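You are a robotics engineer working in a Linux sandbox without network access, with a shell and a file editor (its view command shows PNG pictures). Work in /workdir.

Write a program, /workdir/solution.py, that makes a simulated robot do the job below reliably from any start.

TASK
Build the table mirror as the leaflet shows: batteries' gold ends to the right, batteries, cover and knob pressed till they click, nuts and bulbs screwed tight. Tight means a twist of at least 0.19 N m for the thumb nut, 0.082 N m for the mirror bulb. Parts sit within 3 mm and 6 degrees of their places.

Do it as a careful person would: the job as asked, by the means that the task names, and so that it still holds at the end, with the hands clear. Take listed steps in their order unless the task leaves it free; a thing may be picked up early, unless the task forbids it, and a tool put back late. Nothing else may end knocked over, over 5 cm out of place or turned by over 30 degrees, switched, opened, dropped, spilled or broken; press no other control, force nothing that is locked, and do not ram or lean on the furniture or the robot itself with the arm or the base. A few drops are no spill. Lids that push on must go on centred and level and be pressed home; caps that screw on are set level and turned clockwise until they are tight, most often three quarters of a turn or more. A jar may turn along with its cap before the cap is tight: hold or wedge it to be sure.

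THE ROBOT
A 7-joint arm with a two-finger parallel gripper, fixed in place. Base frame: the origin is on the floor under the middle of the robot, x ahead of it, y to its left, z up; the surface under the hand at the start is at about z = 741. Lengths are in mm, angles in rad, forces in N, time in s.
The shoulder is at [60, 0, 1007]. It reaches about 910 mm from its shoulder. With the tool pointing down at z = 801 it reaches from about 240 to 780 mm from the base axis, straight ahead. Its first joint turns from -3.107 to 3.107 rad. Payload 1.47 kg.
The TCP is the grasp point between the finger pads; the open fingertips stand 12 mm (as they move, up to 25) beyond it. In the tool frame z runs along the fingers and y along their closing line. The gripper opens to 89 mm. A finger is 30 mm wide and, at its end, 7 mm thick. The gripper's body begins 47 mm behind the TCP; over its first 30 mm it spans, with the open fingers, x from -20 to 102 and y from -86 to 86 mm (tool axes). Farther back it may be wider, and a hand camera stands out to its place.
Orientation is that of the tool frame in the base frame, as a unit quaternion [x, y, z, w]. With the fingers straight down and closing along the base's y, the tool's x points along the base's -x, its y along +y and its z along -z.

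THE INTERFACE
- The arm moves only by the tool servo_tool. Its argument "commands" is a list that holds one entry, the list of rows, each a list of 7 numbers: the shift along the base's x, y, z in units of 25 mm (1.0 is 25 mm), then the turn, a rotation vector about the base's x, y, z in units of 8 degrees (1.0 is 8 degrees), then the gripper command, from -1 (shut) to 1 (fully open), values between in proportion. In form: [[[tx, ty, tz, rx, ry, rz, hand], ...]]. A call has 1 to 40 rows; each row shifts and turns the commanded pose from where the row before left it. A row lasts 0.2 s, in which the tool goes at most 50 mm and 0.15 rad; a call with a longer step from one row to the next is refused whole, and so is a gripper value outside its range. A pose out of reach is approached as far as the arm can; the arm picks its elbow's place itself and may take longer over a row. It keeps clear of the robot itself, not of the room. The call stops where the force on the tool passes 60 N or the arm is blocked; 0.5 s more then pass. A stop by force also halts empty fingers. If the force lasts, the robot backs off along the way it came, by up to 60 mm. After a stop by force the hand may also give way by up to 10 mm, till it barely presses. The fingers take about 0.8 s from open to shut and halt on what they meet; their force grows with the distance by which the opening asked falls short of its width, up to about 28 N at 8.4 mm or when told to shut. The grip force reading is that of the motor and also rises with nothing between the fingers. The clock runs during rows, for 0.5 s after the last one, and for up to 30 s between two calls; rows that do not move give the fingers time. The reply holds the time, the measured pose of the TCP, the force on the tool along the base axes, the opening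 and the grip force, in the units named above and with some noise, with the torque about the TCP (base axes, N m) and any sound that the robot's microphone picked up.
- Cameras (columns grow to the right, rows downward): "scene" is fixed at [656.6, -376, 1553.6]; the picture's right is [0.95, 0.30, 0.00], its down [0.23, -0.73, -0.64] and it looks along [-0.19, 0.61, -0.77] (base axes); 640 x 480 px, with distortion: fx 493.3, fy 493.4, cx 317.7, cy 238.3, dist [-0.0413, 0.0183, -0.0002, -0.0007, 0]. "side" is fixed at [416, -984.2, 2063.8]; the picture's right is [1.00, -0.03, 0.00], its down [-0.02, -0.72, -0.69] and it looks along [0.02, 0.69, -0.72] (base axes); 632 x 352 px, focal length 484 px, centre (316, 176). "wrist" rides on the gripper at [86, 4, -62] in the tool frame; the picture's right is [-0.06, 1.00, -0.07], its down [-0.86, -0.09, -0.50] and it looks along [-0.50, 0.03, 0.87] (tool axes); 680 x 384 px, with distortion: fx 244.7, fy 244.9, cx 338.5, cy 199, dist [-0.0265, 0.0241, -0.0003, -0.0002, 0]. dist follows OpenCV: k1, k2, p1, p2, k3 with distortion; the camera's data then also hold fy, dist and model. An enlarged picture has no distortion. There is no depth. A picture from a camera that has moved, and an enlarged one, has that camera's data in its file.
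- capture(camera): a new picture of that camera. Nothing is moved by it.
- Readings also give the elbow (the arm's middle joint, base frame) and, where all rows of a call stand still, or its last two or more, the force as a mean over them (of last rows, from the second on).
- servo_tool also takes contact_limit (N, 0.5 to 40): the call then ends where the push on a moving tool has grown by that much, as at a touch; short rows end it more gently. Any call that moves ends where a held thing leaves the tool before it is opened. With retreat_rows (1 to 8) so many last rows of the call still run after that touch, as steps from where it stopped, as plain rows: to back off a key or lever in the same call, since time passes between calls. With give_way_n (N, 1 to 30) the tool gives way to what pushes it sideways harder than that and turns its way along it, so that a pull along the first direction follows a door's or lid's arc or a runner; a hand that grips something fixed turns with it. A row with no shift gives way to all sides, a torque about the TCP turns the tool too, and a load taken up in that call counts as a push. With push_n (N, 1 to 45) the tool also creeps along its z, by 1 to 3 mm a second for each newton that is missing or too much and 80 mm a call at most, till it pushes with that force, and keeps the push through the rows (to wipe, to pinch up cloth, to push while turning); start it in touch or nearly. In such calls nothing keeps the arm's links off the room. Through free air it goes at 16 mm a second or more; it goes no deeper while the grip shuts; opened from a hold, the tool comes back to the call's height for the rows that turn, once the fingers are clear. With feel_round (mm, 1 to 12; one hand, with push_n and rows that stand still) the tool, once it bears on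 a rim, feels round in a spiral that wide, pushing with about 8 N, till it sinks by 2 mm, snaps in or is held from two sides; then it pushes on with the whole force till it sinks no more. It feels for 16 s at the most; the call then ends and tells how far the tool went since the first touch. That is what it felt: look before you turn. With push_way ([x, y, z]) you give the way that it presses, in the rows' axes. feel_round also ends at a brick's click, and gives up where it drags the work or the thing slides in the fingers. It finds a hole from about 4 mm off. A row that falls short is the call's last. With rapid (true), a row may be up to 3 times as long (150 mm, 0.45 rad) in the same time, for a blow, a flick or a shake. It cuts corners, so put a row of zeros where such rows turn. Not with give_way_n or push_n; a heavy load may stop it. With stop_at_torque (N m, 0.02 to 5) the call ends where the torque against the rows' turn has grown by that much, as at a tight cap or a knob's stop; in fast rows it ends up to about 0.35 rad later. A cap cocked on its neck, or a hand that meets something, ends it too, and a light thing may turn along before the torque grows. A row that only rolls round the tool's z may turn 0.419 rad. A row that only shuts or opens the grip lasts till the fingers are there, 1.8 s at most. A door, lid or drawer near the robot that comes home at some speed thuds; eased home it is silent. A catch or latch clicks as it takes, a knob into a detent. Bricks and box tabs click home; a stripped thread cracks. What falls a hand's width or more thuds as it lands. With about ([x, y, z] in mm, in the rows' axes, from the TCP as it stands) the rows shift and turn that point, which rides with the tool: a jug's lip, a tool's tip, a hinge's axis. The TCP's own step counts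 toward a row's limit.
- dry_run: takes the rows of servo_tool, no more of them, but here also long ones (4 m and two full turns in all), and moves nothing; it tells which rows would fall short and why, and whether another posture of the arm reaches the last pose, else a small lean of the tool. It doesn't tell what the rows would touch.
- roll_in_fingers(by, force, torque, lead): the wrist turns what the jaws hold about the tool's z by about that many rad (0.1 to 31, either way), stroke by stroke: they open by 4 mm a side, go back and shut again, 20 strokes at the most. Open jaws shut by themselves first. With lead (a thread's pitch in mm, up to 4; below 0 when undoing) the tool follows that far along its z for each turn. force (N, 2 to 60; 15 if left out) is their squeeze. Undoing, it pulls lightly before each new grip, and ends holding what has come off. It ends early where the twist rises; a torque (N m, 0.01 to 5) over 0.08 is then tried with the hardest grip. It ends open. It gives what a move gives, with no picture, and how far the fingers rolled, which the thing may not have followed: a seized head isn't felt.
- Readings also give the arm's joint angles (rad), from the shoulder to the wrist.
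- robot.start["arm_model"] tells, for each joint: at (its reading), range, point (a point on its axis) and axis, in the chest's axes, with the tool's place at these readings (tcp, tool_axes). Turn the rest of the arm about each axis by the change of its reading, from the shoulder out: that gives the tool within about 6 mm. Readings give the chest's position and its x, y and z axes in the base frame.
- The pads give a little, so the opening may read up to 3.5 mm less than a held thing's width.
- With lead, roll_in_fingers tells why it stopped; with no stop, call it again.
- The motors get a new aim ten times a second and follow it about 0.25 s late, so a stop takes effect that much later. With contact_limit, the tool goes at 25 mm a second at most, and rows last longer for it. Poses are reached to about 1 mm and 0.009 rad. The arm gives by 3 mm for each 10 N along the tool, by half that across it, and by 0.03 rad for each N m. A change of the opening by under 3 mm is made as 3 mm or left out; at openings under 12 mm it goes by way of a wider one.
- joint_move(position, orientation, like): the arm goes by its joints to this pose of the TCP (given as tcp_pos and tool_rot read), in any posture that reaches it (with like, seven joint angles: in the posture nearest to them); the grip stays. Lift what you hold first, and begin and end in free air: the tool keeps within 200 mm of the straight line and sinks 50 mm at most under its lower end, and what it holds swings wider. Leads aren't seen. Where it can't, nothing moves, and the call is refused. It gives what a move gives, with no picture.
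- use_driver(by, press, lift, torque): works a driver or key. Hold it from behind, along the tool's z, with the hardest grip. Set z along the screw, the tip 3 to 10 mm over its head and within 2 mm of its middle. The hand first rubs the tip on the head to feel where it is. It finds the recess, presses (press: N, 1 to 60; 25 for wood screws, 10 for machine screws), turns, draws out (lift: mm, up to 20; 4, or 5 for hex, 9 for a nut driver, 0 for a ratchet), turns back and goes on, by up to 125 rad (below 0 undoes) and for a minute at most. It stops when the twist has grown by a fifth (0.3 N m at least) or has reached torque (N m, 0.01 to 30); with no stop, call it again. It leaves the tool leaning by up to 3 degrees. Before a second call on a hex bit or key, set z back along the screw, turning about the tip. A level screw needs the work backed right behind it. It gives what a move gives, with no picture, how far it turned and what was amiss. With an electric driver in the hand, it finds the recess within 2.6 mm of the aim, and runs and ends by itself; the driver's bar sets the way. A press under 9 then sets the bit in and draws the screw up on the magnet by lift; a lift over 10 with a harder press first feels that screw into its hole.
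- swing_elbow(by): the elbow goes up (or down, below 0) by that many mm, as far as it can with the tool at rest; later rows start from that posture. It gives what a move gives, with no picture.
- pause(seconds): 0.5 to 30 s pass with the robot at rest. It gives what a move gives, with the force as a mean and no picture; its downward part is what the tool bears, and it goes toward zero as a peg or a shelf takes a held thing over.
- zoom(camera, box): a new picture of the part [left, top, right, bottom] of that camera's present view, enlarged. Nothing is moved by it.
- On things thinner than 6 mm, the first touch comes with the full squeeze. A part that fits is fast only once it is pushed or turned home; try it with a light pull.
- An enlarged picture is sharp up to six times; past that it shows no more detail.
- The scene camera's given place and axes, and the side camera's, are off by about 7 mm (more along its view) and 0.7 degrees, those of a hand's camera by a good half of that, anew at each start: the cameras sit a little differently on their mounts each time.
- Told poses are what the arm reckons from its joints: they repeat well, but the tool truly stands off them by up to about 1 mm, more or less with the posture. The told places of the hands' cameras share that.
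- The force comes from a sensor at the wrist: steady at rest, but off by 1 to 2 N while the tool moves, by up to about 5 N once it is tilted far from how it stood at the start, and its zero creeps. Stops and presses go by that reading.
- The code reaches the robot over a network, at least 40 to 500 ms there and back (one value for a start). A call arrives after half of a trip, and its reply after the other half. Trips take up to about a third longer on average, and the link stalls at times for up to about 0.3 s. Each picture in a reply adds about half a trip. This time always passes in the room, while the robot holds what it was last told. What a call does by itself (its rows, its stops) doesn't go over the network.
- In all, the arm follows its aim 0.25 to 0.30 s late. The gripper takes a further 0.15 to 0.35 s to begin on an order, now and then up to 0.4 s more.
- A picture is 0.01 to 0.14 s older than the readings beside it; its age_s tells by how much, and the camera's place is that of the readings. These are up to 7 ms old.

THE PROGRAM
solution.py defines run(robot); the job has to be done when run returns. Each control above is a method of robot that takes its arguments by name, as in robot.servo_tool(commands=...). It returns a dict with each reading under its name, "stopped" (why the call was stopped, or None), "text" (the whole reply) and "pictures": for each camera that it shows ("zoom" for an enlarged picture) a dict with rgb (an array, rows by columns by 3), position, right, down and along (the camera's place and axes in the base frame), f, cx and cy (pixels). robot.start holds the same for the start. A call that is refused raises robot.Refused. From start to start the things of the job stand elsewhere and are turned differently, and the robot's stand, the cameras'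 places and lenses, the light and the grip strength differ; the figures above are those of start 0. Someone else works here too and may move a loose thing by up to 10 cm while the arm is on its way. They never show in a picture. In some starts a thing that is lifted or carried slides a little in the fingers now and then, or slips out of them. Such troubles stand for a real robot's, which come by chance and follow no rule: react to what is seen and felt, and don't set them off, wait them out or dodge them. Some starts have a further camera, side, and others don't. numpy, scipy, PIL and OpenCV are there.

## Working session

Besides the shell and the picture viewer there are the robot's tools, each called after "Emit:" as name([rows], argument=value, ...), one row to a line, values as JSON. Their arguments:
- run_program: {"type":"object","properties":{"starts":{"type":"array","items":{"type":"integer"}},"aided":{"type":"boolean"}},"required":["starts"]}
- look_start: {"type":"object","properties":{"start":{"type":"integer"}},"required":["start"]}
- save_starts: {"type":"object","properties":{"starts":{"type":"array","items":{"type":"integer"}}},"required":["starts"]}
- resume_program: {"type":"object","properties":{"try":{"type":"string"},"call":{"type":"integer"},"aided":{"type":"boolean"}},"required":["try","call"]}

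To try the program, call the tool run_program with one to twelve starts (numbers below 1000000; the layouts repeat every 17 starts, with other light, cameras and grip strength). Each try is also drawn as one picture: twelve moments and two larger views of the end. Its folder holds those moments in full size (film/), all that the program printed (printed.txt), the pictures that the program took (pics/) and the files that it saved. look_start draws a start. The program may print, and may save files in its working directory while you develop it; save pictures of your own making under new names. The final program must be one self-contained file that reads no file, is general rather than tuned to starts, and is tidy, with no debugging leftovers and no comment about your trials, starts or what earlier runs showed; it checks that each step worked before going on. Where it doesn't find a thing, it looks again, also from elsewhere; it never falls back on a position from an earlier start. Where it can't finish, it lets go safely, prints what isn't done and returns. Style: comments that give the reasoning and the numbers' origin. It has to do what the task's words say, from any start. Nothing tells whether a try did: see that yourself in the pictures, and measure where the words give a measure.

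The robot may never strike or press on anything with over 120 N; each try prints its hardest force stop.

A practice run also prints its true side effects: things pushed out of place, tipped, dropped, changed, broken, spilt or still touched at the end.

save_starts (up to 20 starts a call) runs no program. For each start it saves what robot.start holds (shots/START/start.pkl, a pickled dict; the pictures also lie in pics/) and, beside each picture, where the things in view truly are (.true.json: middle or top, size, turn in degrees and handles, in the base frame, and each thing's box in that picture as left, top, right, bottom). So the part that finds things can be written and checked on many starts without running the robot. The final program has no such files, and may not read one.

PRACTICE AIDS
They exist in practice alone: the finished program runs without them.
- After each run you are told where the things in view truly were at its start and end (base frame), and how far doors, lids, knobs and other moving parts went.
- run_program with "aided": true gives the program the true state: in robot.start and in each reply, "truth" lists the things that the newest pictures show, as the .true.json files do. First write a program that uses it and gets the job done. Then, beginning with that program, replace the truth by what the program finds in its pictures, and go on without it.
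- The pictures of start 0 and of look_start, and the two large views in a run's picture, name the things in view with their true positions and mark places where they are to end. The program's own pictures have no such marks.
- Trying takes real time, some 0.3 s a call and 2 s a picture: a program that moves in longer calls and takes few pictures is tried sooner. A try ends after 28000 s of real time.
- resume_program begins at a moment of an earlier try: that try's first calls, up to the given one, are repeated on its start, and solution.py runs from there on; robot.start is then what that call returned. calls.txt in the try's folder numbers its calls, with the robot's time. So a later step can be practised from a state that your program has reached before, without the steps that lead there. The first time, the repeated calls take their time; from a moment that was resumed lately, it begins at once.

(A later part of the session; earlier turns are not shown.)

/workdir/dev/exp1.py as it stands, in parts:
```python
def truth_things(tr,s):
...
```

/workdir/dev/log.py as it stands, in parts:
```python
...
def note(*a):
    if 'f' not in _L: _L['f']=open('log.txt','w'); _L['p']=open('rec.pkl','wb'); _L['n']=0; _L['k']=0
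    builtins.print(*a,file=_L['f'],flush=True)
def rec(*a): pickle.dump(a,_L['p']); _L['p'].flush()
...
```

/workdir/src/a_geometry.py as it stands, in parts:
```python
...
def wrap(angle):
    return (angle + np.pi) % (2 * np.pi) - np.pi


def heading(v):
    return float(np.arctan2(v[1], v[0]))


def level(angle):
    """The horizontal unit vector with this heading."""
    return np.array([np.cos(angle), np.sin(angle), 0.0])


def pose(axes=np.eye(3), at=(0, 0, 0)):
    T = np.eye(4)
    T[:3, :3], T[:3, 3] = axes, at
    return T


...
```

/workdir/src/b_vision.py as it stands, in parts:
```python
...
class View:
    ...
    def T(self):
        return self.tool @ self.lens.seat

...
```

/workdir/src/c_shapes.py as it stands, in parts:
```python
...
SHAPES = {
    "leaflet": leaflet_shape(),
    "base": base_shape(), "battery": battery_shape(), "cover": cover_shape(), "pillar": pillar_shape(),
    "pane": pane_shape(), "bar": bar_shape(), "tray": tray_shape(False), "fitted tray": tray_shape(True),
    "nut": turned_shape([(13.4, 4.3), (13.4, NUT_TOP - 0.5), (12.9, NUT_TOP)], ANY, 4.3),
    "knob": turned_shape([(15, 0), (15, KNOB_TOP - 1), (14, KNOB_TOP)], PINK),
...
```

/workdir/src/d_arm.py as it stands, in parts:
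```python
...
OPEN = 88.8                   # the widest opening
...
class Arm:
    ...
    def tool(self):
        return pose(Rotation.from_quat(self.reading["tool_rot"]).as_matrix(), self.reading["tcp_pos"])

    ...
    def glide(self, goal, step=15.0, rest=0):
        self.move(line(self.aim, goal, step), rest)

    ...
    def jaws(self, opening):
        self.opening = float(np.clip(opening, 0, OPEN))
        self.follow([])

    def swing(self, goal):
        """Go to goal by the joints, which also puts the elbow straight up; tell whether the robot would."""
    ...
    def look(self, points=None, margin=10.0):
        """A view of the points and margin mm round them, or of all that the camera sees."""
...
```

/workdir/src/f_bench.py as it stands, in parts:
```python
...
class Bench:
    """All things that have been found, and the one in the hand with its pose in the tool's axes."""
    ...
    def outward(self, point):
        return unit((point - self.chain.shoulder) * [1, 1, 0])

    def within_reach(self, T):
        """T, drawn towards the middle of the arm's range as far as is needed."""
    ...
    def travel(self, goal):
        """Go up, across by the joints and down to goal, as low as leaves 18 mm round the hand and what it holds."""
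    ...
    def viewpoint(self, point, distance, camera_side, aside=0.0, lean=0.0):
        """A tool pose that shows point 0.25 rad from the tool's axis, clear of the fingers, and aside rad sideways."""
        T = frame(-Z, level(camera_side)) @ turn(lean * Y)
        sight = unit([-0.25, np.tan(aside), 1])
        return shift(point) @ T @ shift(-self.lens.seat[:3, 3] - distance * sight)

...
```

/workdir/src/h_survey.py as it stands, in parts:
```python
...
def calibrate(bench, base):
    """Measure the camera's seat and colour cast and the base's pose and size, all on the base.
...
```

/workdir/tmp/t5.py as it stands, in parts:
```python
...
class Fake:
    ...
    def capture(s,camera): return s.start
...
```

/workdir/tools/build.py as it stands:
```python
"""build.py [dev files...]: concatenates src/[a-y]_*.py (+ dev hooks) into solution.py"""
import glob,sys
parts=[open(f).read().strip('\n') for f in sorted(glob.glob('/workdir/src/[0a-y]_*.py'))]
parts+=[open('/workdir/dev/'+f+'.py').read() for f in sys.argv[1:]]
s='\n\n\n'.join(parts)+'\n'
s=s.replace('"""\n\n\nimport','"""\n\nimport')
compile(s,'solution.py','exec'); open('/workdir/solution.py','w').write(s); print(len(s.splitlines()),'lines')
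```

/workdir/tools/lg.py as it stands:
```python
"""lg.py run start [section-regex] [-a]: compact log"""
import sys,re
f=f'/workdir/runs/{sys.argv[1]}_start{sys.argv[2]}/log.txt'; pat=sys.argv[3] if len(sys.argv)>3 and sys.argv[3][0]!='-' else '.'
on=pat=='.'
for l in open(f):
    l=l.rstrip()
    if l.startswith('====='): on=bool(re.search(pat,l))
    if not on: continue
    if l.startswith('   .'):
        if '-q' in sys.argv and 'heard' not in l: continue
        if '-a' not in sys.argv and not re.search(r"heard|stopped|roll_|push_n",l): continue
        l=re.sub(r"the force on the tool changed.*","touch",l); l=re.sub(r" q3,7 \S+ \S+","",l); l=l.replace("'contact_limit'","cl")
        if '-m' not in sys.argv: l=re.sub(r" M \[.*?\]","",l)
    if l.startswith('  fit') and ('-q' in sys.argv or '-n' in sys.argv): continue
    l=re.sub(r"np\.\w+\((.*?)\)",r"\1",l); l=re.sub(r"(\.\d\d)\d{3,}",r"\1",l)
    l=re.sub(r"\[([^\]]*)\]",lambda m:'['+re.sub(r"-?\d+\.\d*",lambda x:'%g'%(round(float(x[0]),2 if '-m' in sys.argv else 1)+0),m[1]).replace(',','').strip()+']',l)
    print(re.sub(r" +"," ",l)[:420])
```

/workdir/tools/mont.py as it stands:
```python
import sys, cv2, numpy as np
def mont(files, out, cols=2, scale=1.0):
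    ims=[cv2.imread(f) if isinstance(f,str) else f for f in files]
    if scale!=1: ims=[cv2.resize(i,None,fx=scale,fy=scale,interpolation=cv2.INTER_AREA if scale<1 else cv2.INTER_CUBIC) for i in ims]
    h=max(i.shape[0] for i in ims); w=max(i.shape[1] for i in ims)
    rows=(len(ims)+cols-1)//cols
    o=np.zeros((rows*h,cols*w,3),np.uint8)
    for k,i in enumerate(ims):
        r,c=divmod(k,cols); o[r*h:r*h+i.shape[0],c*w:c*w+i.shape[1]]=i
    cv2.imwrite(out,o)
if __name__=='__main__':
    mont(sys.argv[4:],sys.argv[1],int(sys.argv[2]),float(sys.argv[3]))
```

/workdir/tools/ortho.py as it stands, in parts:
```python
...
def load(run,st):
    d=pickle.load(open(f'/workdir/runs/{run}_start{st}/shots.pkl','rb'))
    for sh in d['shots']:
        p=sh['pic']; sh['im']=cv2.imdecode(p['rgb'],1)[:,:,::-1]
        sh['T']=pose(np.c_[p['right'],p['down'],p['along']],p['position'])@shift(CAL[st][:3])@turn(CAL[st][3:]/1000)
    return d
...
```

```bash
cd /workdir && python3 tools/lg.py 010 10 . -a | cut -c1-330 | head -42
```

```text
start
===== (1.3, 0) 3 2
 . 246.8 servo 3 [563.8 10.9 1031.3] err [-0.6 0.2 0.3] F [-0.9 0.2 -0.2] w 19.6 27.8
 . 260.8 servo 3 {'push_n': 3, 'feel_round': 2} [562.6 11.9 977.1] err [-1.8 1.2 -53.9] F [-0.8 0.3 0.7] w 19.6 27.9 the tool went since the first touch: [-1.1 0.7 -50.7]
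 . 261.9 servo 3 [562.7 11.9 977.1] err [0.1 0 0] F [-0.2 0.4 -0.8] w 19.6 27.6
 . 265.2 servo 13 [562.8 12.1 1031.3] err [0.2 0.2 0.3] F [-0.3 0 -0.6] w 19.6 27.9
===== (-1.3, 0) 3 2
 . 266.5 servo 3 [562.1 11.2 1030.8] err [0.3 0.5 -0.2] F [-0.1 0.3 -0.6] w 19.6 27.6
 . 275.9 servo 3 {'push_n': 3, 'feel_round': 2} [562.2 11.5 976.2] err [0.4 0.8 -54.8] F [-0.2 0.1 -0.3] w 19.6 28.1 the tool went since the first touch: [0.3 0.1 -51.7]
 . 277.1 servo 3 [562.3 11.4 976.4] err [0.1 -0.1 0.2] F [-0.1 0.2 -0.6] w 19.6 28.5
 . 280.3 servo 13 [562.7 11.3 1031.6] err [0.5 -0.2 0.6] F [-0.6 0.1 -0.7] w 19.6 27.9
===== (0, 1.3) 3 2
 . 281.6 servo 3 [563.1 11.7 1031] err [0 -0.3 0] F [-0.5 -0.6 -0.7] w 19.6 27.5
 . 293.9 servo 3 {'push_n': 3, 'feel_round': 2} [564.8 11.2 979.9] err [1.7 -0.8 -51.1] F [-0.7 -0.6 0.5] w 19.6 27.3 the tool went since the first touch: [1.6 -0.4 -47.9]
 . 295.1 servo 3 [564.8 11.1 979.7] err [0 -0.1 -0.2] F [-0.2 -0.1 -0.5] w 19.6 27.9
 . 298.3 servo 13 [564.8 11 1030.2] err [0 -0.2 -0.8] F [-0.3 0 -0.7] w 19.6 28.1
===== (0, -1.3) 3 2
 . 299.6 servo 3 [562.8 10.1 1030] err [-0.3 0.7 -1] F [-0.1 1.5 -0.7] w 19.6 27.8
 . 310.0 servo 3 {'push_n': 3, 'feel_round': 2} [561.9 15.4 1002] err [-1.2 6 -29] F [-0.4 1.4 1.2] w 19.6 27.6 the tool went since the first touch: [-1 5.3 -25.9] | stopped in row 3: it sank and bears again, or is held from two sides; the commanded pose is now the measured one
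 . 311.2 servo 3 [562.3 15.2 1002.3] err [0.4 -0.2 0.3] F [-0.3 -0.2 -0.6] w 19.6 27.5
 . 313.4 servo 8 [562.2 15.3 1031.7] err [0.3 -0.1 0.7] F [-0.1 0.1 -0.7] w 19.6 27.8
===== (1.3, 0) 8 3
 . 314.7 servo 3 [564.2 10.9 1030.8] err [-0.2 0.2 -0.2] F [-2 0.4 -0.3] w 19.6 28.0
 . 327.3 servo 3 {'push_n': 8, 'feel_round': 3} [561.7 12.5 951.4] err [-2.7 1.8 -79.6] F [-2.2 0.2 2.5] w 19.6 27.8 the tool went since the first touch: [-3.1 2 -78.2]
 . 328.5 servo 3 [561.7 12.5 951.3] err [0 0 -0.1] F [-0.1 0 -0.7] w 19.6 27.6
 . 332.6 servo 18 [561.6 12.8 1031.6] err [-0.1 0.3 0.6] F [-0.6 0.1 -0.6] w 19.6 28.1
===== (-1.3, 0) 8 3
 . 333.9 servo 3 [562.6 10.8 1032.1] err [0.8 0.1 1.1] F [0.3 -0.2 -0.6] w 19.6 28.0
 . 344.5 servo 3 {'push_n': 8, 'feel_round': 3} [562.8 10.1 951.3] err [1 -0.6 -79.7] F [-0.1 0 1.2] w 19.6 27.4 the tool went since the first touch: [-0.2 -0.5 -78.2]
 . 345.7 servo 3 [562.8 10.1 951.3] err [0 0 0] F [0.5 -0.1 -0.5] w 19.6 27.5
 . 349.9 servo 18 [562.9 9.9 1031.5] err [0.1 -0.2 0.5] F [-0.2 0 -0.6] w 19.6 28.0
===== (0, 1.3) 8 3
 . 351.2 servo 3 [562.2 12.1 1031.3] err [-0.9 0.1 0.3] F [-0.3 -0.4 -0.8] w 19.6 28.1
 . 362.0 servo 3 {'push_n': 8, 'feel_round': 3} [561.7 10 951.7] err [-1.4 -2 -79.3] F [-0.4 -0.2 1.5] w 19.6 27.9 the tool went since the first touch: [-0.8 -1.9 -77.8]
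 . 363.1 servo 3 [561.7 9.9 951.6] err [0 -0.1 -0.1] F [0.4 0.5 -0.3] w 19.6 28.3
 . 367.3 servo 18 [561.3 10 1031.5] err [-0.4 0 0.5] F [-0.1 -0.1 -0.8] w 19.6 28.3
===== (0, -1.3) 8 3
 . 369.5 servo 3 [563.2 9.6 1031.3] err [0.1 0.2 0.3] F [-0.1 1.2 -0.5] w 19.6 27.9
 . 382.1 servo 3 {'push_n': 8, 'feel_round': 3} [564 12.9 951.2] err [0.9 3.5 -79.8] F [-0.7 1.2 2.9] w 19.6 28.0 the tool went since the first touch: [0.8 3.3 -78.2]
 . 384.1 servo 3 [563.9 13 951.1] err [-0.1 0.1 -0.1] F [-0.4 -0.7 0.1] w 19.6 27.8
 . 388.3 servo 18 [563.9 13.9 1031.3] err [-0.1 1 0.3] F [-0.2 0.2 -0.6] w 19.6 28.5
```

```bash
cd /workdir
cat > tmp/t8.py <<'EOF'
exec(open('/workdir/tools/dev.py').read())
import json
for st in range(17):
    S=pickle.load(open(f'shots/{st}/start.pkl','rb')); tr={}
    for f in glob.glob(f'shots/{st}/pics/*.true.json'):
        d=json.load(open(f)); d=d if isinstance(d,list) else d.get('things',d)
        for t in d: tr[(t['name'],*t['centre'])]=t
    p=np.array(S['tcp_pos'])-[60,0,0]; a0=heading(p)
    o=f'{st} tcp az{np.degrees(a0):.0f} r{np.hypot(*p[:2]):.0f} z{p[2]:.0f}'
    for t in tr.values():
        c=np.array(t['centre'])-[60,0,0]; k=t['name'].split()
        if k[-1] in('base','tray','leaflet'): o+=f' | {k[-2][0]+k[-1][:2]} {np.degrees(wrap(heading(c)-a0)):.0f} {np.hypot(*c[:2]):.0f}'
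        elif k[-1] not in SHAPES: o+=' ?'+t['name']
    o+=' tilts '+' '.join(t['name'].split()[-1][:3]+str(int(t['tilt'])) for t in tr.values() if t['tilt']>3 and 'leaf' not in t['name'] and t['name']!='battery')
    print(o)
EOF
python3 tmp/t8.py
```

```text
0 tcp az37 r485 z1040 | mba 3 479 | mle -12 803 tilts bul88
1 tcp az27 r400 z1019 | mba 19 557 | btr -10 658 tilts bul90
2 tcp az66 r486 z995 | mba -39 528 | ftr -6 511 tilts bul90
3 tcp az1 r403 z1005 | mba -14 373 | ftr 26 461 tilts 
4 tcp az63 r376 z997 | mba -27 484 | ftr 7 560 tilts bul90 bul90
5 tcp az10 r404 z1010 | mba 49 522 | btr 15 552 tilts bul88
6 tcp az-4 r403 z1012 | mba 43 460 | btr 11 595 tilts bul90 bul90
7 tcp az12 r404 z1036 | mba 25 477 | btr -3 538 tilts bul90
8 tcp az59 r446 z1040 | mba -9 540 | ftr 21 575 tilts bul90 bul88 bul95
9 tcp az-41 r457 z1049 | mba 36 424 | btr -1 519 tilts 
10 tcp az-10 r404 z1078 | mba 0 446 | mle -7 756 tilts 
11 tcp az46 r365 z1004 | mba -18 491 | ftr 21 458 tilts bul94
12 tcp az-3 r412 z1004 | mba 32 466 | btr -2 568 tilts bul90
13 tcp az25 r400 z1075 | mba -35 395 | ftr 12 407 tilts bul90
14 tcp az33 r415 z1040 | mba 17 595 | btr -15 591 tilts 
15 tcp az-25 r408 z1065 | mba 19 462 | btr -16 576 tilts bul100 bul94
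16 tcp az48 r466 z1015 | mba -6 600 | ftr 27 603 tilts bul96
```

```bash
cd /workdir && cat > dev/exp3.py <<'EOF'
def run(robot):
    try: run2(robot)
    except Exception: note(traceback.format_exc()); print('exception')
def run2(robot):
    note('start'); B=Bench(robot); arm=B.arm; TR={}
    def upd():
        for t in robot.capture(camera='wrist')['truth']: TR[(t['name'],*t['centre'])]=t
    for t in robot.start['truth']: TR[(t['name'],*t['centre'])]=t
    s=robot.start['truth'][0]['size'][0]/260
    B.things=truth_things(TR.values(),s); base=B.things[0]; B.table=base.T[2,3]
    p=arm.tool[:3,3]; top=B.chain.shoulder+430*B.outward(p)+130*Z; az=heading(B.outward(p))
    arm.glide(pose(arm.tool[:3,:3],top),40)
    def over(a):
        c=B.chain.shoulder*[1,1,0]+620*level(a)+B.table*Z
        return B.within_reach(B.viewpoint(c,490,a,0,0.45))
    arm.swing(over(az)); G={}
    G['first']=[arm.look().id]
    calibrate(B,base); arm.jaws(OPEN); az=heading(B.outward(base.middle)); G['over']=[]
    for d in (0.9,0.3,-0.3,-0.9):
        B.travel(over(az+d)); G['over'].append(arm.look().id); upd()
    B.things=[base]+truth_things(TR.values(),base.scale)[1:]
    for tray in [t for t in B.things if 'tray' in t.kind]:
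        c=tray.T[:3,3]+20*Z; a=heading(B.outward(c)); G[tray.kind]=[]
        for aside,lean in ((-0.35,0),(0.35,0),(0.35,0.5),(-0.35,0.5)):
            B.travel(B.within_reach(B.viewpoint(c,400,a,aside,lean)))
            G[tray.kind].append(arm.look(c+40*Z,175).id)
    rec('survey',G,list(TR.values()),dict(T=base.T,s=base.scale,seat=B.lens.seat,told=B.lens.told_seat,balance=B.lens.balance,shoulder=B.chain.shoulder))
EOF
python3 tools/build.py log exp3
```

```text
1210 lines
```

Emit:
run_program(starts=[17,18,19,21,22,23,24,25,30,32,33], aided=true)

```text
start 17: the program ran to its end; ended at 0 s after 1 calls; force stops 0; side effects: none; picture: runs/011_start17/film.png
truly, at the start (base frame, mm): table mirror base middle [430.0, 304.0, 832.0], turned -53.0 degrees; grooved pillar middle [130.0, 511.0, 807.0], turned -56.0 degrees; grooved pillar middle [181.0, 430.0, 807.0], turned -35.0 degrees; mirror pane middle [206.0, 534.0, 804.0], turned 133.0 degrees; light bar middle [110.0, 436.0, 767.0], turned 125.0 degrees; brush cup middle [643.0, -76.0, 772.0], turned 48.0 degrees; battery middle [539.0, 30.0, 756.0], turned 138.0 degrees; battery middle [506.0, -12.0, 752.0], turned 51.0 degrees; battery cover middle [576.0, -31.0, 752.0], turned -140.0 degrees; thumb nut middle [558.0, 80.0, 752.0], turned 104.0 degrees; thumb nut middle [600.0, 47.0, 752.0], turned -142.0 degrees; mirror bulb middle [605.0, 103.0, 778.0], turned 74.0 degrees; mirror bulb middle [674.0, 115.0, 754.0], turned -142.0 degrees; mirror bulb middle [710.0, 8.0, 778.0], turned 150.0 degrees; dimmer knob middle [697.0, -45.0, 754.0], turned 176.0 degrees; bulb and battery tray middle [610.0, 3.0, 750.0], turned -42.0 degrees
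truly, at the end (base frame, mm): table mirror base middle [430.0, 304.0, 832.0], turned -53.0 degrees; grooved pillar middle [130.0, 511.0, 807.0], turned -56.0 degrees; grooved pillar middle [181.0, 430.0, 807.0], turned -35.0 degrees; mirror pane middle [206.0, 534.0, 804.0], turned 133.0 degrees; light bar middle [110.0, 436.0, 767.0], turned 125.0 degrees; brush cup middle [643.0, -76.0, 772.0], turned 48.0 degrees; battery middle [539.0, 30.0, 756.0], turned 138.0 degrees; battery middle [506.0, -12.0, 752.0], turned 51.0 degrees; battery cover middle [576.0, -31.0, 752.0], turned -140.0 degrees; thumb nut middle [558.0, 80.0, 752.0], turned 104.0 degrees; thumb nut middle [600.0, 47.0, 752.0], turned -142.0 degrees; mirror bulb middle [605.0, 103.0, 778.0], turned 74.0 degrees; mirror bulb middle [674.0, 115.0, 754.0], turned -142.0 degrees; mirror bulb middle [710.0, 8.0, 778.0], turned 150.0 degrees; dimmer knob middle [697.0, -45.0, 754.0], turned 176.0 degrees; bulb and battery tray middle [610.0, 3.0, 750.0], turned -42.0 degrees
exception

start 18: the program ran to its end; ended at 0 s after 1 calls; force stops 0; side effects: none; picture: runs/011_start18/film.png
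truly, at the start (base frame, mm): table mirror base middle [447.0, 401.0, 845.0], turned -40.0 degrees; grooved pillar middle [89.0, 646.0, 817.0], turned -54.0 degrees; grooved pillar middle [236.0, 575.0, 817.0], turned -57.0 degrees; mirror pane middle [206.0, 666.0, 814.0], turned 143.0 degrees; light bar middle [104.0, 549.0, 771.0], turned 133.0 degrees; brush cup middle [741.0, 73.0, 777.0], turned -11.0 degrees; battery middle [619.0, 307.0, 755.0], turned -126.0 degrees; battery middle [578.0, 162.0, 755.0], turned -96.0 degrees; battery cover middle [645.0, 146.0, 755.0], turned -87.0 degrees; thumb nut middle [751.0, 207.0, 755.0], turned -66.0 degrees; thumb nut middle [690.0, 220.0, 755.0], turned -180.0 degrees; mirror bulb middle [659.0, 303.0, 784.0], turned 90.0 degrees; mirror bulb middle [730.0, 262.0, 784.0], turned -144.0 degrees; mirror bulb middle [809.0, 167.0, 762.0], turned -52.0 degrees; dimmer knob middle [617.0, 234.0, 756.0], turned -47.0 degrees; bulb and battery tray middle [689.0, 192.0, 752.0], turned -30.0 degrees
truly, at the end (base frame, mm): table mirror base middle [447.0, 401.0, 845.0], turned -40.0 degrees; grooved pillar middle [89.0, 646.0, 817.0], turned -54.0 degrees; grooved pillar middle [236.0, 575.0, 817.0], turned -57.0 degrees; mirror pane middle [206.0, 666.0, 814.0], turned 143.0 degrees; light bar middle [104.0, 549.0, 771.0], turned 133.0 degrees; brush cup middle [741.0, 73.0, 777.0], turned -11.0 degrees; battery middle [619.0, 307.0, 755.0], turned -126.0 degrees; battery middle [578.0, 162.0, 755.0], turned -96.0 degrees; battery cover middle [645.0, 146.0, 755.0], turned -87.0 degrees; thumb nut middle [751.0, 207.0, 755.0], turned -66.0 degrees; thumb nut middle [690.0, 220.0, 755.0], turned -180.0 degrees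; mirror bulb middle [659.0, 303.0, 784.0], turned 90.0 degrees; mirror bulb middle [730.0, 262.0, 784.0], turned -144.0 degrees; mirror bulb middle [809.0, 167.0, 762.0], turned -52.0 degrees; dimmer knob middle [617.0, 234.0, 756.0], turned -47.0 degrees; bulb and battery tray middle [689.0, 192.0, 752.0], turned -30.0 degrees
exception

start 19: the program ran to its end; ended at 0 s after 1 calls; force stops 0; side effects: none; picture: runs/011_start19/film.png
truly, at the start (base frame, mm): table mirror base middle [530.0, 241.0, 829.0], turned -53.0 degrees; grooved pillar middle [295.0, 495.0, 804.0], turned -55.0 degrees; grooved pillar middle [344.0, 395.0, 804.0], turned -41.0 degrees; mirror pane middle [384.0, 487.0, 800.0], turned 125.0 degrees; light bar middle [267.0, 418.0, 762.0], turned 115.0 degrees; brush cup middle [692.0, -158.0, 767.0], turned -74.0 degrees; battery middle [624.0, 8.0, 750.0], turned 121.0 degrees; battery middle [676.0, -10.0, 746.0], turned 143.0 degrees; battery cover middle [659.0, -87.0, 746.0], turned 77.0 degrees; thumb nut middle [646.0, 48.0, 746.0], turned 175.0 degrees; thumb nut middle [726.0, -66.0, 746.0], turned 155.0 degrees; mirror bulb middle [682.0, 18.0, 753.0], turned -103.0 degrees; mirror bulb middle [750.0, -2.0, 773.0], turned 30.0 degrees; mirror bulb middle [815.0, -103.0, 770.0], turned -24.0 degrees; dimmer knob middle [760.0, -95.0, 748.0], turned 9.0 degrees; bulb and battery tray middle [687.0, -40.0, 744.0], turned -59.0 degrees
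truly, at the end (base frame, mm): table mirror base middle [530.0, 241.0, 829.0], turned -53.0 degrees; grooved pillar middle [295.0, 495.0, 804.0], turned -55.0 degrees; grooved pillar middle [344.0, 395.0, 804.0], turned -41.0 degrees; mirror pane middle [384.0, 487.0, 800.0], turned 125.0 degrees; light bar middle [267.0, 418.0, 762.0], turned 115.0 degrees; brush cup middle [692.0, -158.0, 767.0], turned -74.0 degrees; battery middle [624.0, 8.0, 750.0], turned 121.0 degrees; battery middle [676.0, -10.0, 746.0], turned 143.0 degrees; battery cover middle [659.0, -87.0, 746.0], turned 77.0 degrees; thumb nut middle [646.0, 48.0, 746.0], turned 175.0 degrees; thumb nut middle [726.0, -66.0, 746.0], turned 155.0 degrees; mirror bulb middle [682.0, 18.0, 753.0], turned -103.0 degrees; mirror bulb middle [750.0, -2.0, 773.0], turned 30.0 degrees; mirror bulb middle [815.0, -103.0, 770.0], turned -24.0 degrees; dimmer knob middle [760.0, -95.0, 748.0], turned 9.0 degrees; bulb and battery tray middle [687.0, -40.0, 744.0], turned -59.0 degrees
exception

start 21: the program ran to its end; ended at 0 s after 1 calls; force stops 0; side effects: none; picture: runs/011_start21/film.png
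truly, at the start (base frame, mm): table mirror base middle [453.0, 282.0, 837.0], turned -67.0 degrees; grooved pillar middle [203.0, 588.0, 809.0], turned -64.0 degrees; grooved pillar middle [291.0, 459.0, 809.0], turned -49.0 degrees; mirror pane middle [327.0, 575.0, 806.0], turned 125.0 degrees; light bar middle [198.0, 497.0, 763.0], turned 129.0 degrees; brush cup middle [612.0, -128.0, 769.0], turned -50.0 degrees; battery middle [544.0, 39.0, 751.0], turned -54.0 degrees; battery middle [647.0, 28.0, 747.0], turned -73.0 degrees; battery cover middle [551.0, -42.0, 747.0], turned 22.0 degrees; thumb nut middle [558.0, 103.0, 747.0], turned 154.0 degrees; thumb nut middle [685.0, -41.0, 747.0], turned 88.0 degrees; mirror bulb middle [598.0, 140.0, 772.0], turned -77.0 degrees; mirror bulb middle [723.0, 104.0, 748.0], turned 30.0 degrees; mirror bulb middle [741.0, -67.0, 754.0], turned 120.0 degrees; dimmer knob middle [663.0, -90.0, 748.0], turned -3.0 degrees; table mirror leaflet middle [792.0, 285.0, 867.0], turned -54.0 degrees
truly, at the end (base frame, mm): table mirror base middle [453.0, 282.0, 837.0], turned -67.0 degrees; grooved pillar middle [203.0, 588.0, 809.0], turned -64.0 degrees; grooved pillar middle [291.0, 459.0, 809.0], turned -49.0 degrees; mirror pane middle [327.0, 575.0, 806.0], turned 125.0 degrees; light bar middle [198.0, 497.0, 763.0], turned 129.0 degrees; brush cup middle [612.0, -128.0, 769.0], turned -50.0 degrees; battery middle [544.0, 39.0, 751.0], turned -54.0 degrees; battery middle [647.0, 28.0, 747.0], turned -73.0 degrees; battery cover middle [551.0, -42.0, 747.0], turned 22.0 degrees; thumb nut middle [558.0, 103.0, 747.0], turned 154.0 degrees; thumb nut middle [685.0, -41.0, 747.0], turned 88.0 degrees; mirror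 bulb middle [598.0, 140.0, 772.0], turned -77.0 degrees; mirror bulb middle [723.0, 104.0, 748.0], turned 30.0 degrees; mirror bulb middle [741.0, -67.0, 754.0], turned 120.0 degrees; dimmer knob middle [663.0, -90.0, 748.0], turned -3.0 degrees; table mirror leaflet middle [792.0, 285.0, 867.0], turned -54.0 degrees
exception

start 22: the program ran to its end; ended at 0 s after 1 calls; force stops 0; side effects: none; picture: runs/011_start22/film.png
truly, at the start (base frame, mm): table mirror base middle [327.0, 448.0, 836.0], turned -19.0 degrees; grooved pillar middle [-16.0, 638.0, 810.0], turned -36.0 degrees; grooved pillar middle [73.0, 585.0, 810.0], turned -38.0 degrees; mirror pane middle [79.0, 682.0, 807.0], turned 146.0 degrees; light bar middle [-4.0, 559.0, 767.0], turned 155.0 degrees; brush cup middle [616.0, 142.0, 772.0], turned 13.0 degrees; battery middle [479.0, 243.0, 755.0], turned 152.0 degrees; battery middle [453.0, 195.0, 751.0], turned -133.0 degrees; battery cover middle [542.0, 178.0, 751.0], turned 25.0 degrees; thumb nut middle [625.0, 239.0, 751.0], turned -129.0 degrees; thumb nut middle [571.0, 249.0, 751.0], turned 36.0 degrees; mirror bulb middle [495.0, 360.0, 758.0], turned -31.0 degrees; mirror bulb middle [596.0, 302.0, 778.0], turned 162.0 degrees; mirror bulb middle [710.0, 274.0, 775.0], turned 104.0 degrees; dimmer knob middle [498.0, 297.0, 753.0], turned -65.0 degrees; bulb and battery tray middle [560.0, 234.0, 749.0], turned -28.0 degrees
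truly, at the end (base frame, mm): table mirror base middle [327.0, 448.0, 836.0], turned -19.0 degrees; grooved pillar middle [-16.0, 638.0, 810.0], turned -36.0 degrees; grooved pillar middle [73.0, 585.0, 810.0], turned -38.0 degrees; mirror pane middle [79.0, 682.0, 807.0], turned 146.0 degrees; light bar middle [-4.0, 559.0, 767.0], turned 155.0 degrees; brush cup middle [616.0, 142.0, 772.0], turned 13.0 degrees; battery middle [479.0, 243.0, 755.0], turned 152.0 degrees; battery middle [453.0, 195.0, 751.0], turned -133.0 degrees; battery cover middle [542.0, 178.0, 751.0], turned 25.0 degrees; thumb nut middle [625.0, 239.0, 751.0], turned -129.0 degrees; thumb nut middle [571.0, 249.0, 751.0], turned 36.0 degrees; mirror bulb middle [495.0, 360.0, 758.0], turned -31.0 degrees; mirror bulb middle [596.0, 302.0, 778.0], turned 162.0 degrees; mirror bulb middle [710.0, 274.0, 775.0], turned 104.0 degrees; dimmer knob middle [498.0, 297.0, 753.0], turned -65.0 degrees; bulb and battery tray middle [560.0, 234.0, 749.0], turned -28.0 degrees
exception

start 23: the program ran to its end; ended at 0 s after 1 calls; force stops 0; side effects: none; picture: runs/011_start23/film.png
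truly, at the start (base frame, mm): table mirror base middle [417.0, 290.0, 838.0], turned -43.0 degrees; grooved pillar middle [116.0, 506.0, 810.0], turned -35.0 degrees; grooved pillar middle [168.0, 412.0, 810.0], turned -55.0 degrees; mirror pane middle [195.0, 522.0, 807.0], turned 137.0 degrees; light bar middle [90.0, 401.0, 765.0], turned -50.0 degrees; brush cup middle [666.0, -34.0, 771.0], turned -60.0 degrees; battery middle [534.0, 141.0, 749.0], turned 47.0 degrees; battery middle [539.0, 72.0, 749.0], turned 68.0 degrees; battery cover middle [604.0, 32.0, 749.0], turned 149.0 degrees; thumb nut middle [581.0, 123.0, 749.0], turned 148.0 degrees; thumb nut middle [659.0, 128.0, 749.0], turned -68.0 degrees; mirror bulb middle [608.0, 220.0, 774.0], turned 137.0 degrees; mirror bulb middle [711.0, 84.0, 756.0], turned 48.0 degrees; mirror bulb middle [792.0, 138.0, 750.0], turned -141.0 degrees; dimmer knob middle [723.0, 11.0, 751.0], turned 87.0 degrees; mirror frame tray middle [135.0, 459.0, 751.0], turned -43.0 degrees
truly, at the end (base frame, mm): table mirror base middle [417.0, 290.0, 838.0], turned -43.0 degrees; grooved pillar middle [116.0, 506.0, 810.0], turned -35.0 degrees; grooved pillar middle [168.0, 412.0, 810.0], turned -55.0 degrees; mirror pane middle [195.0, 522.0, 807.0], turned 137.0 degrees; light bar middle [90.0, 401.0, 765.0], turned -50.0 degrees; brush cup middle [666.0, -34.0, 771.0], turned -60.0 degrees; battery middle [534.0, 141.0, 749.0], turned 47.0 degrees; battery middle [539.0, 72.0, 749.0], turned 68.0 degrees; battery cover middle [604.0, 32.0, 749.0], turned 149.0 degrees; thumb nut middle [581.0, 123.0, 749.0], turned 148.0 degrees; thumb nut middle [659.0, 128.0, 749.0], turned -68.0 degrees; mirror bulb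 middle [608.0, 220.0, 774.0], turned 137.0 degrees; mirror bulb middle [711.0, 84.0, 756.0], turned 48.0 degrees; mirror bulb middle [792.0, 138.0, 750.0], turned -141.0 degrees; dimmer knob middle [723.0, 11.0, 751.0], turned 87.0 degrees; mirror frame tray middle [135.0, 459.0, 751.0], turned -43.0 degrees
exception

start 24: the program ran to its end; ended at 0 s after 1 calls; force stops 0; side effects: none; picture: runs/011_start24/film.png
truly, at the start (base frame, mm): table mirror base middle [441.0, 287.0, 839.0], turned -126.0 degrees; grooved pillar middle [106.0, 571.0, 812.0], turned -30.0 degrees; grooved pillar middle [231.0, 507.0, 812.0], turned -46.0 degrees; mirror pane middle [207.0, 597.0, 809.0], turned 139.0 degrees; light bar middle [104.0, 493.0, 769.0], turned -39.0 degrees; brush cup middle [687.0, 28.0, 774.0], turned -116.0 degrees; battery middle [503.0, 165.0, 753.0], turned 37.0 degrees; battery middle [617.0, -14.0, 753.0], turned -140.0 degrees; battery cover middle [556.0, 34.0, 753.0], turned -120.0 degrees; thumb nut middle [566.0, 163.0, 753.0], turned 21.0 degrees; thumb nut middle [578.0, 94.0, 753.0], turned 74.0 degrees; mirror bulb middle [629.0, 57.0, 759.0], turned -74.0 degrees; mirror bulb middle [648.0, 134.0, 780.0], turned -145.0 degrees; mirror bulb middle [713.0, 108.0, 777.0], turned -36.0 degrees; dimmer knob middle [634.0, 21.0, 755.0], turned -62.0 degrees; bulb and battery tray middle [592.0, 82.0, 751.0], turned -47.0 degrees
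truly, at the end (base frame, mm): table mirror base middle [441.0, 287.0, 839.0], turned -126.0 degrees; grooved pillar middle [106.0, 571.0, 812.0], turned -30.0 degrees; grooved pillar middle [231.0, 507.0, 812.0], turned -46.0 degrees; mirror pane middle [207.0, 597.0, 809.0], turned 139.0 degrees; light bar middle [104.0, 493.0, 769.0], turned -39.0 degrees; brush cup middle [687.0, 28.0, 774.0], turned -116.0 degrees; battery middle [503.0, 165.0, 753.0], turned 37.0 degrees; battery middle [617.0, -14.0, 753.0], turned -140.0 degrees; battery cover middle [556.0, 34.0, 753.0], turned -120.0 degrees; thumb nut middle [566.0, 163.0, 753.0], turned 21.0 degrees; thumb nut middle [578.0, 94.0, 753.0], turned 74.0 degrees; mirror bulb middle [629.0, 57.0, 759.0], turned -74.0 degrees; mirror bulb middle [648.0, 134.0, 780.0], turned -145.0 degrees; mirror bulb middle [713.0, 108.0, 777.0], turned -36.0 degrees; dimmer knob middle [634.0, 21.0, 755.0], turned -62.0 degrees; bulb and battery tray middle [592.0, 82.0, 751.0], turned -47.0 degrees
exception

start 25: the program ran to its end; ended at 0 s after 1 calls; force stops 0; side effects: none; picture: runs/011_start25/film.png
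truly, at the start (base frame, mm): table mirror base middle [405.0, 416.0, 843.0], turned -24.0 degrees; grooved pillar middle [125.0, 609.0, 818.0], turned -56.0 degrees; grooved pillar middle [184.0, 560.0, 818.0], turned -29.0 degrees; mirror pane middle [193.0, 637.0, 814.0], turned 149.0 degrees; light bar middle [123.0, 521.0, 776.0], turned 144.0 degrees; brush cup middle [641.0, 83.0, 781.0], turned 42.0 degrees; battery middle [583.0, 241.0, 761.0], turned 59.0 degrees; battery middle [640.0, 257.0, 761.0], turned -169.0 degrees; battery cover middle [610.0, 155.0, 761.0], turned -152.0 degrees; thumb nut middle [626.0, 311.0, 761.0], turned 23.0 degrees; thumb nut middle [666.0, 201.0, 761.0], turned 96.0 degrees; mirror bulb middle [660.0, 385.0, 763.0], turned -29.0 degrees; mirror bulb middle [751.0, 321.0, 762.0], turned -71.0 degrees; mirror bulb middle [777.0, 138.0, 769.0], turned -114.0 degrees; dimmer knob middle [727.0, 126.0, 762.0], turned -93.0 degrees; bulb and battery tray middle [645.0, 193.0, 759.0], turned -60.0 degrees
truly, at the end (base frame, mm): table mirror base middle [405.0, 416.0, 843.0], turned -24.0 degrees; grooved pillar middle [125.0, 609.0, 818.0], turned -56.0 degrees; grooved pillar middle [184.0, 560.0, 818.0], turned -29.0 degrees; mirror pane middle [193.0, 637.0, 814.0], turned 149.0 degrees; light bar middle [123.0, 521.0, 776.0], turned 144.0 degrees; brush cup middle [641.0, 83.0, 781.0], turned 42.0 degrees; battery middle [583.0, 241.0, 761.0], turned 59.0 degrees; battery middle [640.0, 257.0, 761.0], turned -169.0 degrees; battery cover middle [610.0, 155.0, 761.0], turned -152.0 degrees; thumb nut middle [626.0, 311.0, 761.0], turned 23.0 degrees; thumb nut middle [666.0, 201.0, 761.0], turned 96.0 degrees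; mirror bulb middle [660.0, 385.0, 763.0], turned -29.0 degrees; mirror bulb middle [751.0, 321.0, 762.0], turned -71.0 degrees; mirror bulb middle [777.0, 138.0, 769.0], turned -114.0 degrees; dimmer knob middle [727.0, 126.0, 762.0], turned -93.0 degrees; bulb and battery tray middle [645.0, 193.0, 759.0], turned -60.0 degrees
exception

start 30: the program ran to its end; ended at 0 s after 1 calls; force stops 0; side effects: none; picture: runs/011_start30/film.png
truly, at the start (base frame, mm): table mirror base middle [449.0, -69.0, 833.0], turned -80.0 degrees; grooved pillar middle [415.0, 301.0, 805.0], turned -102.0 degrees; grooved pillar middle [398.0, 161.0, 805.0], turned -110.0 degrees; mirror pane middle [469.0, 242.0, 802.0], turned 87.0 degrees; light bar middle [310.0, 260.0, 761.0], turned -92.0 degrees; brush cup middle [417.0, -486.0, 766.0], turned -169.0 degrees; battery middle [401.0, -311.0, 744.0], turned 13.0 degrees; battery middle [357.0, -331.0, 744.0], turned 97.0 degrees; battery cover middle [403.0, -404.0, 745.0], turned -128.0 degrees; thumb nut middle [474.0, -317.0, 745.0], turned 63.0 degrees; thumb nut middle [485.0, -484.0, 745.0], turned -79.0 degrees; mirror bulb middle [530.0, -297.0, 773.0], turned -134.0 degrees; mirror bulb middle [541.0, -375.0, 773.0], turned -160.0 degrees; mirror bulb middle [643.0, -492.0, 745.0], turned 0.0 degrees; dimmer knob middle [496.0, -354.0, 746.0], turned -98.0 degrees; mirror frame tray middle [383.0, 247.0, 746.0], turned -93.0 degrees
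truly, at the end (base frame, mm): table mirror base middle [449.0, -69.0, 833.0], turned -80.0 degrees; grooved pillar middle [415.0, 301.0, 805.0], turned -102.0 degrees; grooved pillar middle [398.0, 161.0, 805.0], turned -110.0 degrees; mirror pane middle [469.0, 242.0, 802.0], turned 87.0 degrees; light bar middle [310.0, 260.0, 761.0], turned -92.0 degrees; brush cup middle [417.0, -486.0, 766.0], turned -169.0 degrees; battery middle [401.0, -311.0, 744.0], turned 13.0 degrees; battery middle [357.0, -331.0, 744.0], turned 97.0 degrees; battery cover middle [403.0, -404.0, 745.0], turned -128.0 degrees; thumb nut middle [474.0, -317.0, 745.0], turned 63.0 degrees; thumb nut middle [485.0, -484.0, 745.0], turned -79.0 degrees; mirror bulb middle [530.0, -297.0, 773.0], turned -134.0 degrees; mirror bulb middle [541.0, -375.0, 773.0], turned -160.0 degrees; mirror bulb middle [643.0, -492.0, 745.0], turned 0.0 degrees; dimmer knob middle [496.0, -354.0, 746.0], turned -98.0 degrees; mirror frame tray middle [383.0, 247.0, 746.0], turned -93.0 degrees
exception

start 32: the program ran to its end; ended at 0 s after 1 calls; force stops 0; side effects: none; picture: runs/011_start32/film.png
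truly, at the start (base frame, mm): table mirror base middle [519.0, -51.0, 826.0], turned -97.0 degrees; grooved pillar middle [358.0, 289.0, 801.0], turned -82.0 degrees; grooved pillar middle [394.0, 211.0, 801.0], turned -84.0 degrees; mirror pane middle [449.0, 256.0, 799.0], turned 100.0 degrees; light bar middle [319.0, 235.0, 762.0], turned -74.0 degrees; brush cup middle [451.0, -495.0, 766.0], turned -90.0 degrees; battery middle [471.0, -313.0, 747.0], turned 91.0 degrees; battery middle [409.0, -326.0, 747.0], turned -138.0 degrees; battery cover middle [452.0, -415.0, 747.0], turned -158.0 degrees; thumb nut middle [511.0, -292.0, 747.0], turned 63.0 degrees; thumb nut middle [517.0, -353.0, 747.0], turned 167.0 degrees; mirror bulb middle [516.0, -329.0, 756.0], turned 62.0 degrees; mirror bulb middle [563.0, -361.0, 772.0], turned 167.0 degrees; mirror bulb middle [574.0, -471.0, 754.0], turned -88.0 degrees; dimmer knob middle [502.0, -478.0, 748.0], turned -13.0 degrees; mirror frame tray middle [373.0, 243.0, 748.0], turned -80.0 degrees
truly, at the end (base frame, mm): table mirror base middle [519.0, -51.0, 826.0], turned -97.0 degrees; grooved pillar middle [358.0, 289.0, 801.0], turned -82.0 degrees; grooved pillar middle [394.0, 211.0, 801.0], turned -84.0 degrees; mirror pane middle [449.0, 256.0, 799.0], turned 100.0 degrees; light bar middle [319.0, 235.0, 762.0], turned -74.0 degrees; brush cup middle [451.0, -495.0, 766.0], turned -90.0 degrees; battery middle [471.0, -313.0, 747.0], turned 91.0 degrees; battery middle [409.0, -326.0, 747.0], turned -138.0 degrees; battery cover middle [452.0, -415.0, 747.0], turned -158.0 degrees; thumb nut middle [511.0, -292.0, 747.0], turned 63.0 degrees; thumb nut middle [517.0, -353.0, 747.0], turned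 167.0 degrees; mirror bulb middle [516.0, -329.0, 756.0], turned 62.0 degrees; mirror bulb middle [563.0, -361.0, 772.0], turned 167.0 degrees; mirror bulb middle [574.0, -471.0, 754.0], turned -88.0 degrees; dimmer knob middle [502.0, -478.0, 748.0], turned -13.0 degrees; mirror frame tray middle [373.0, 243.0, 748.0], turned -80.0 degrees
exception

start 33: the program ran to its end; ended at 0 s after 1 calls; force stops 0; side effects: none; picture: runs/011_start33/film.png
truly, at the start (base frame, mm): table mirror base middle [509.0, 398.0, 842.0], turned -126.0 degrees; grooved pillar middle [214.0, 627.0, 816.0], turned -23.0 degrees; grooved pillar middle [277.0, 525.0, 816.0], turned -36.0 degrees; mirror pane middle [281.0, 635.0, 813.0], turned 131.0 degrees; light bar middle [179.0, 542.0, 774.0], turned 129.0 degrees; brush cup middle [774.0, 148.0, 779.0], turned -116.0 degrees; battery middle [610.0, 227.0, 762.0], turned 146.0 degrees; battery middle [585.0, 189.0, 758.0], turned 70.0 degrees; battery cover middle [682.0, 137.0, 758.0], turned 44.0 degrees; thumb nut middle [602.0, 286.0, 758.0], turned 114.0 degrees; thumb nut middle [722.0, 181.0, 758.0], turned 41.0 degrees; mirror bulb middle [668.0, 313.0, 785.0], turned -174.0 degrees; mirror bulb middle [730.0, 271.0, 785.0], turned 120.0 degrees; mirror bulb middle [756.0, 198.0, 767.0], turned -126.0 degrees; dimmer knob middle [701.0, 221.0, 760.0], turned -99.0 degrees
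truly, at the end (base frame, mm): table mirror base middle [509.0, 398.0, 842.0], turned -126.0 degrees; grooved pillar middle [214.0, 627.0, 816.0], turned -23.0 degrees; grooved pillar middle [277.0, 525.0, 816.0], turned -36.0 degrees; mirror pane middle [281.0, 635.0, 813.0], turned 131.0 degrees; light bar middle [179.0, 542.0, 774.0], turned 129.0 degrees; brush cup middle [774.0, 148.0, 779.0], turned -116.0 degrees; battery middle [610.0, 227.0, 762.0], turned 146.0 degrees; battery middle [585.0, 189.0, 758.0], turned 70.0 degrees; battery cover middle [682.0, 137.0, 758.0], turned 44.0 degrees; thumb nut middle [602.0, 286.0, 758.0], turned 114.0 degrees; thumb nut middle [722.0, 181.0, 758.0], turned 41.0 degrees; mirror bulb middle [668.0, 313.0, 785.0], turned -174.0 degrees; mirror bulb middle [730.0, 271.0, 785.0], turned 120.0 degrees; mirror bulb middle [756.0, 198.0, 767.0], turned -126.0 degrees; dimmer knob middle [701.0, 221.0, 760.0], turned -99.0 degrees
exception
```

```bash
cd /workdir && tail -4 runs/011_start17/log.txt; python3 -c "
import json,glob
for f in glob.glob('shots/3/pics/*.true.json'):
    d=json.load(open(f)); print(f,type(d),len(d)); 
print(str(d)[:600])
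"; cat tmp/t5.py | head -12
```

```text
    B.things=truth_things(TR.values(),s); base=B.things[0]; B.table=base.T[2,3]
             ^^^^^^^^^^^^
NameError: name 'truth_things' is not defined

shots/3/pics/000_wrist.true.json <class 'dict'> 2
shots/3/pics/000_side.true.json <class 'dict'> 2
shots/3/pics/000_scene.true.json <class 'dict'> 2
{'time_s': 0.0, 'things': [{'name': 'table mirror base', 'centre': [424.0, -83.0, 841.0], 'size': [269.0, 145.0, 199.0], 'yaw': -108.0, 'tilt': 0, 'foot_top_z': [742.0, 941.0], 'box': [223, 164, 343, 326]}, {'name': 'grooved pillar', 'centre': [504.0, 281.0, 815.0], 'size': [27.0, 21.0, 134.0], 'yaw': -106.0, 'tilt': 0, 'foot_top_z': [747.0, 882.0], 'box': [179, 141, 200, 194]}, {'name': 'grooved pillar', 'centre': [448.0, 152.0, 815.0], 'size': [27.0, 21.0, 134.0], 'yaw': -91.0, 'tilt': 0, 'foot_top_z': [747.0, 882.0], 'box': [198, 170, 220, 225]}, {'name': 'mirror pane', 'centre': [553.0, 18
exec(open('/workdir/tools/dev.py').read())
import json
class Fake:
    def __init__(s,S): s.start=S
    def capture(s,camera): return s.start
def world(st):
    S=pickle.load(open(f'shots/{st}/start.pkl','rb')); B=Bench(Fake(S)); tr={}
    for f in sorted(glob.glob(f'shots/{st}/pics/*.true.json')):
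        for t in json.load(open(f))['things']: tr[(t['name'],*t['centre'])]=t
    tr=[t for t in tr.values() if t['name'].split()[-1] in SHAPES]
    B.things=truth_things(tr); B.table=B.things[0].T[2,3]; return B
if __name__=='__main__':
```

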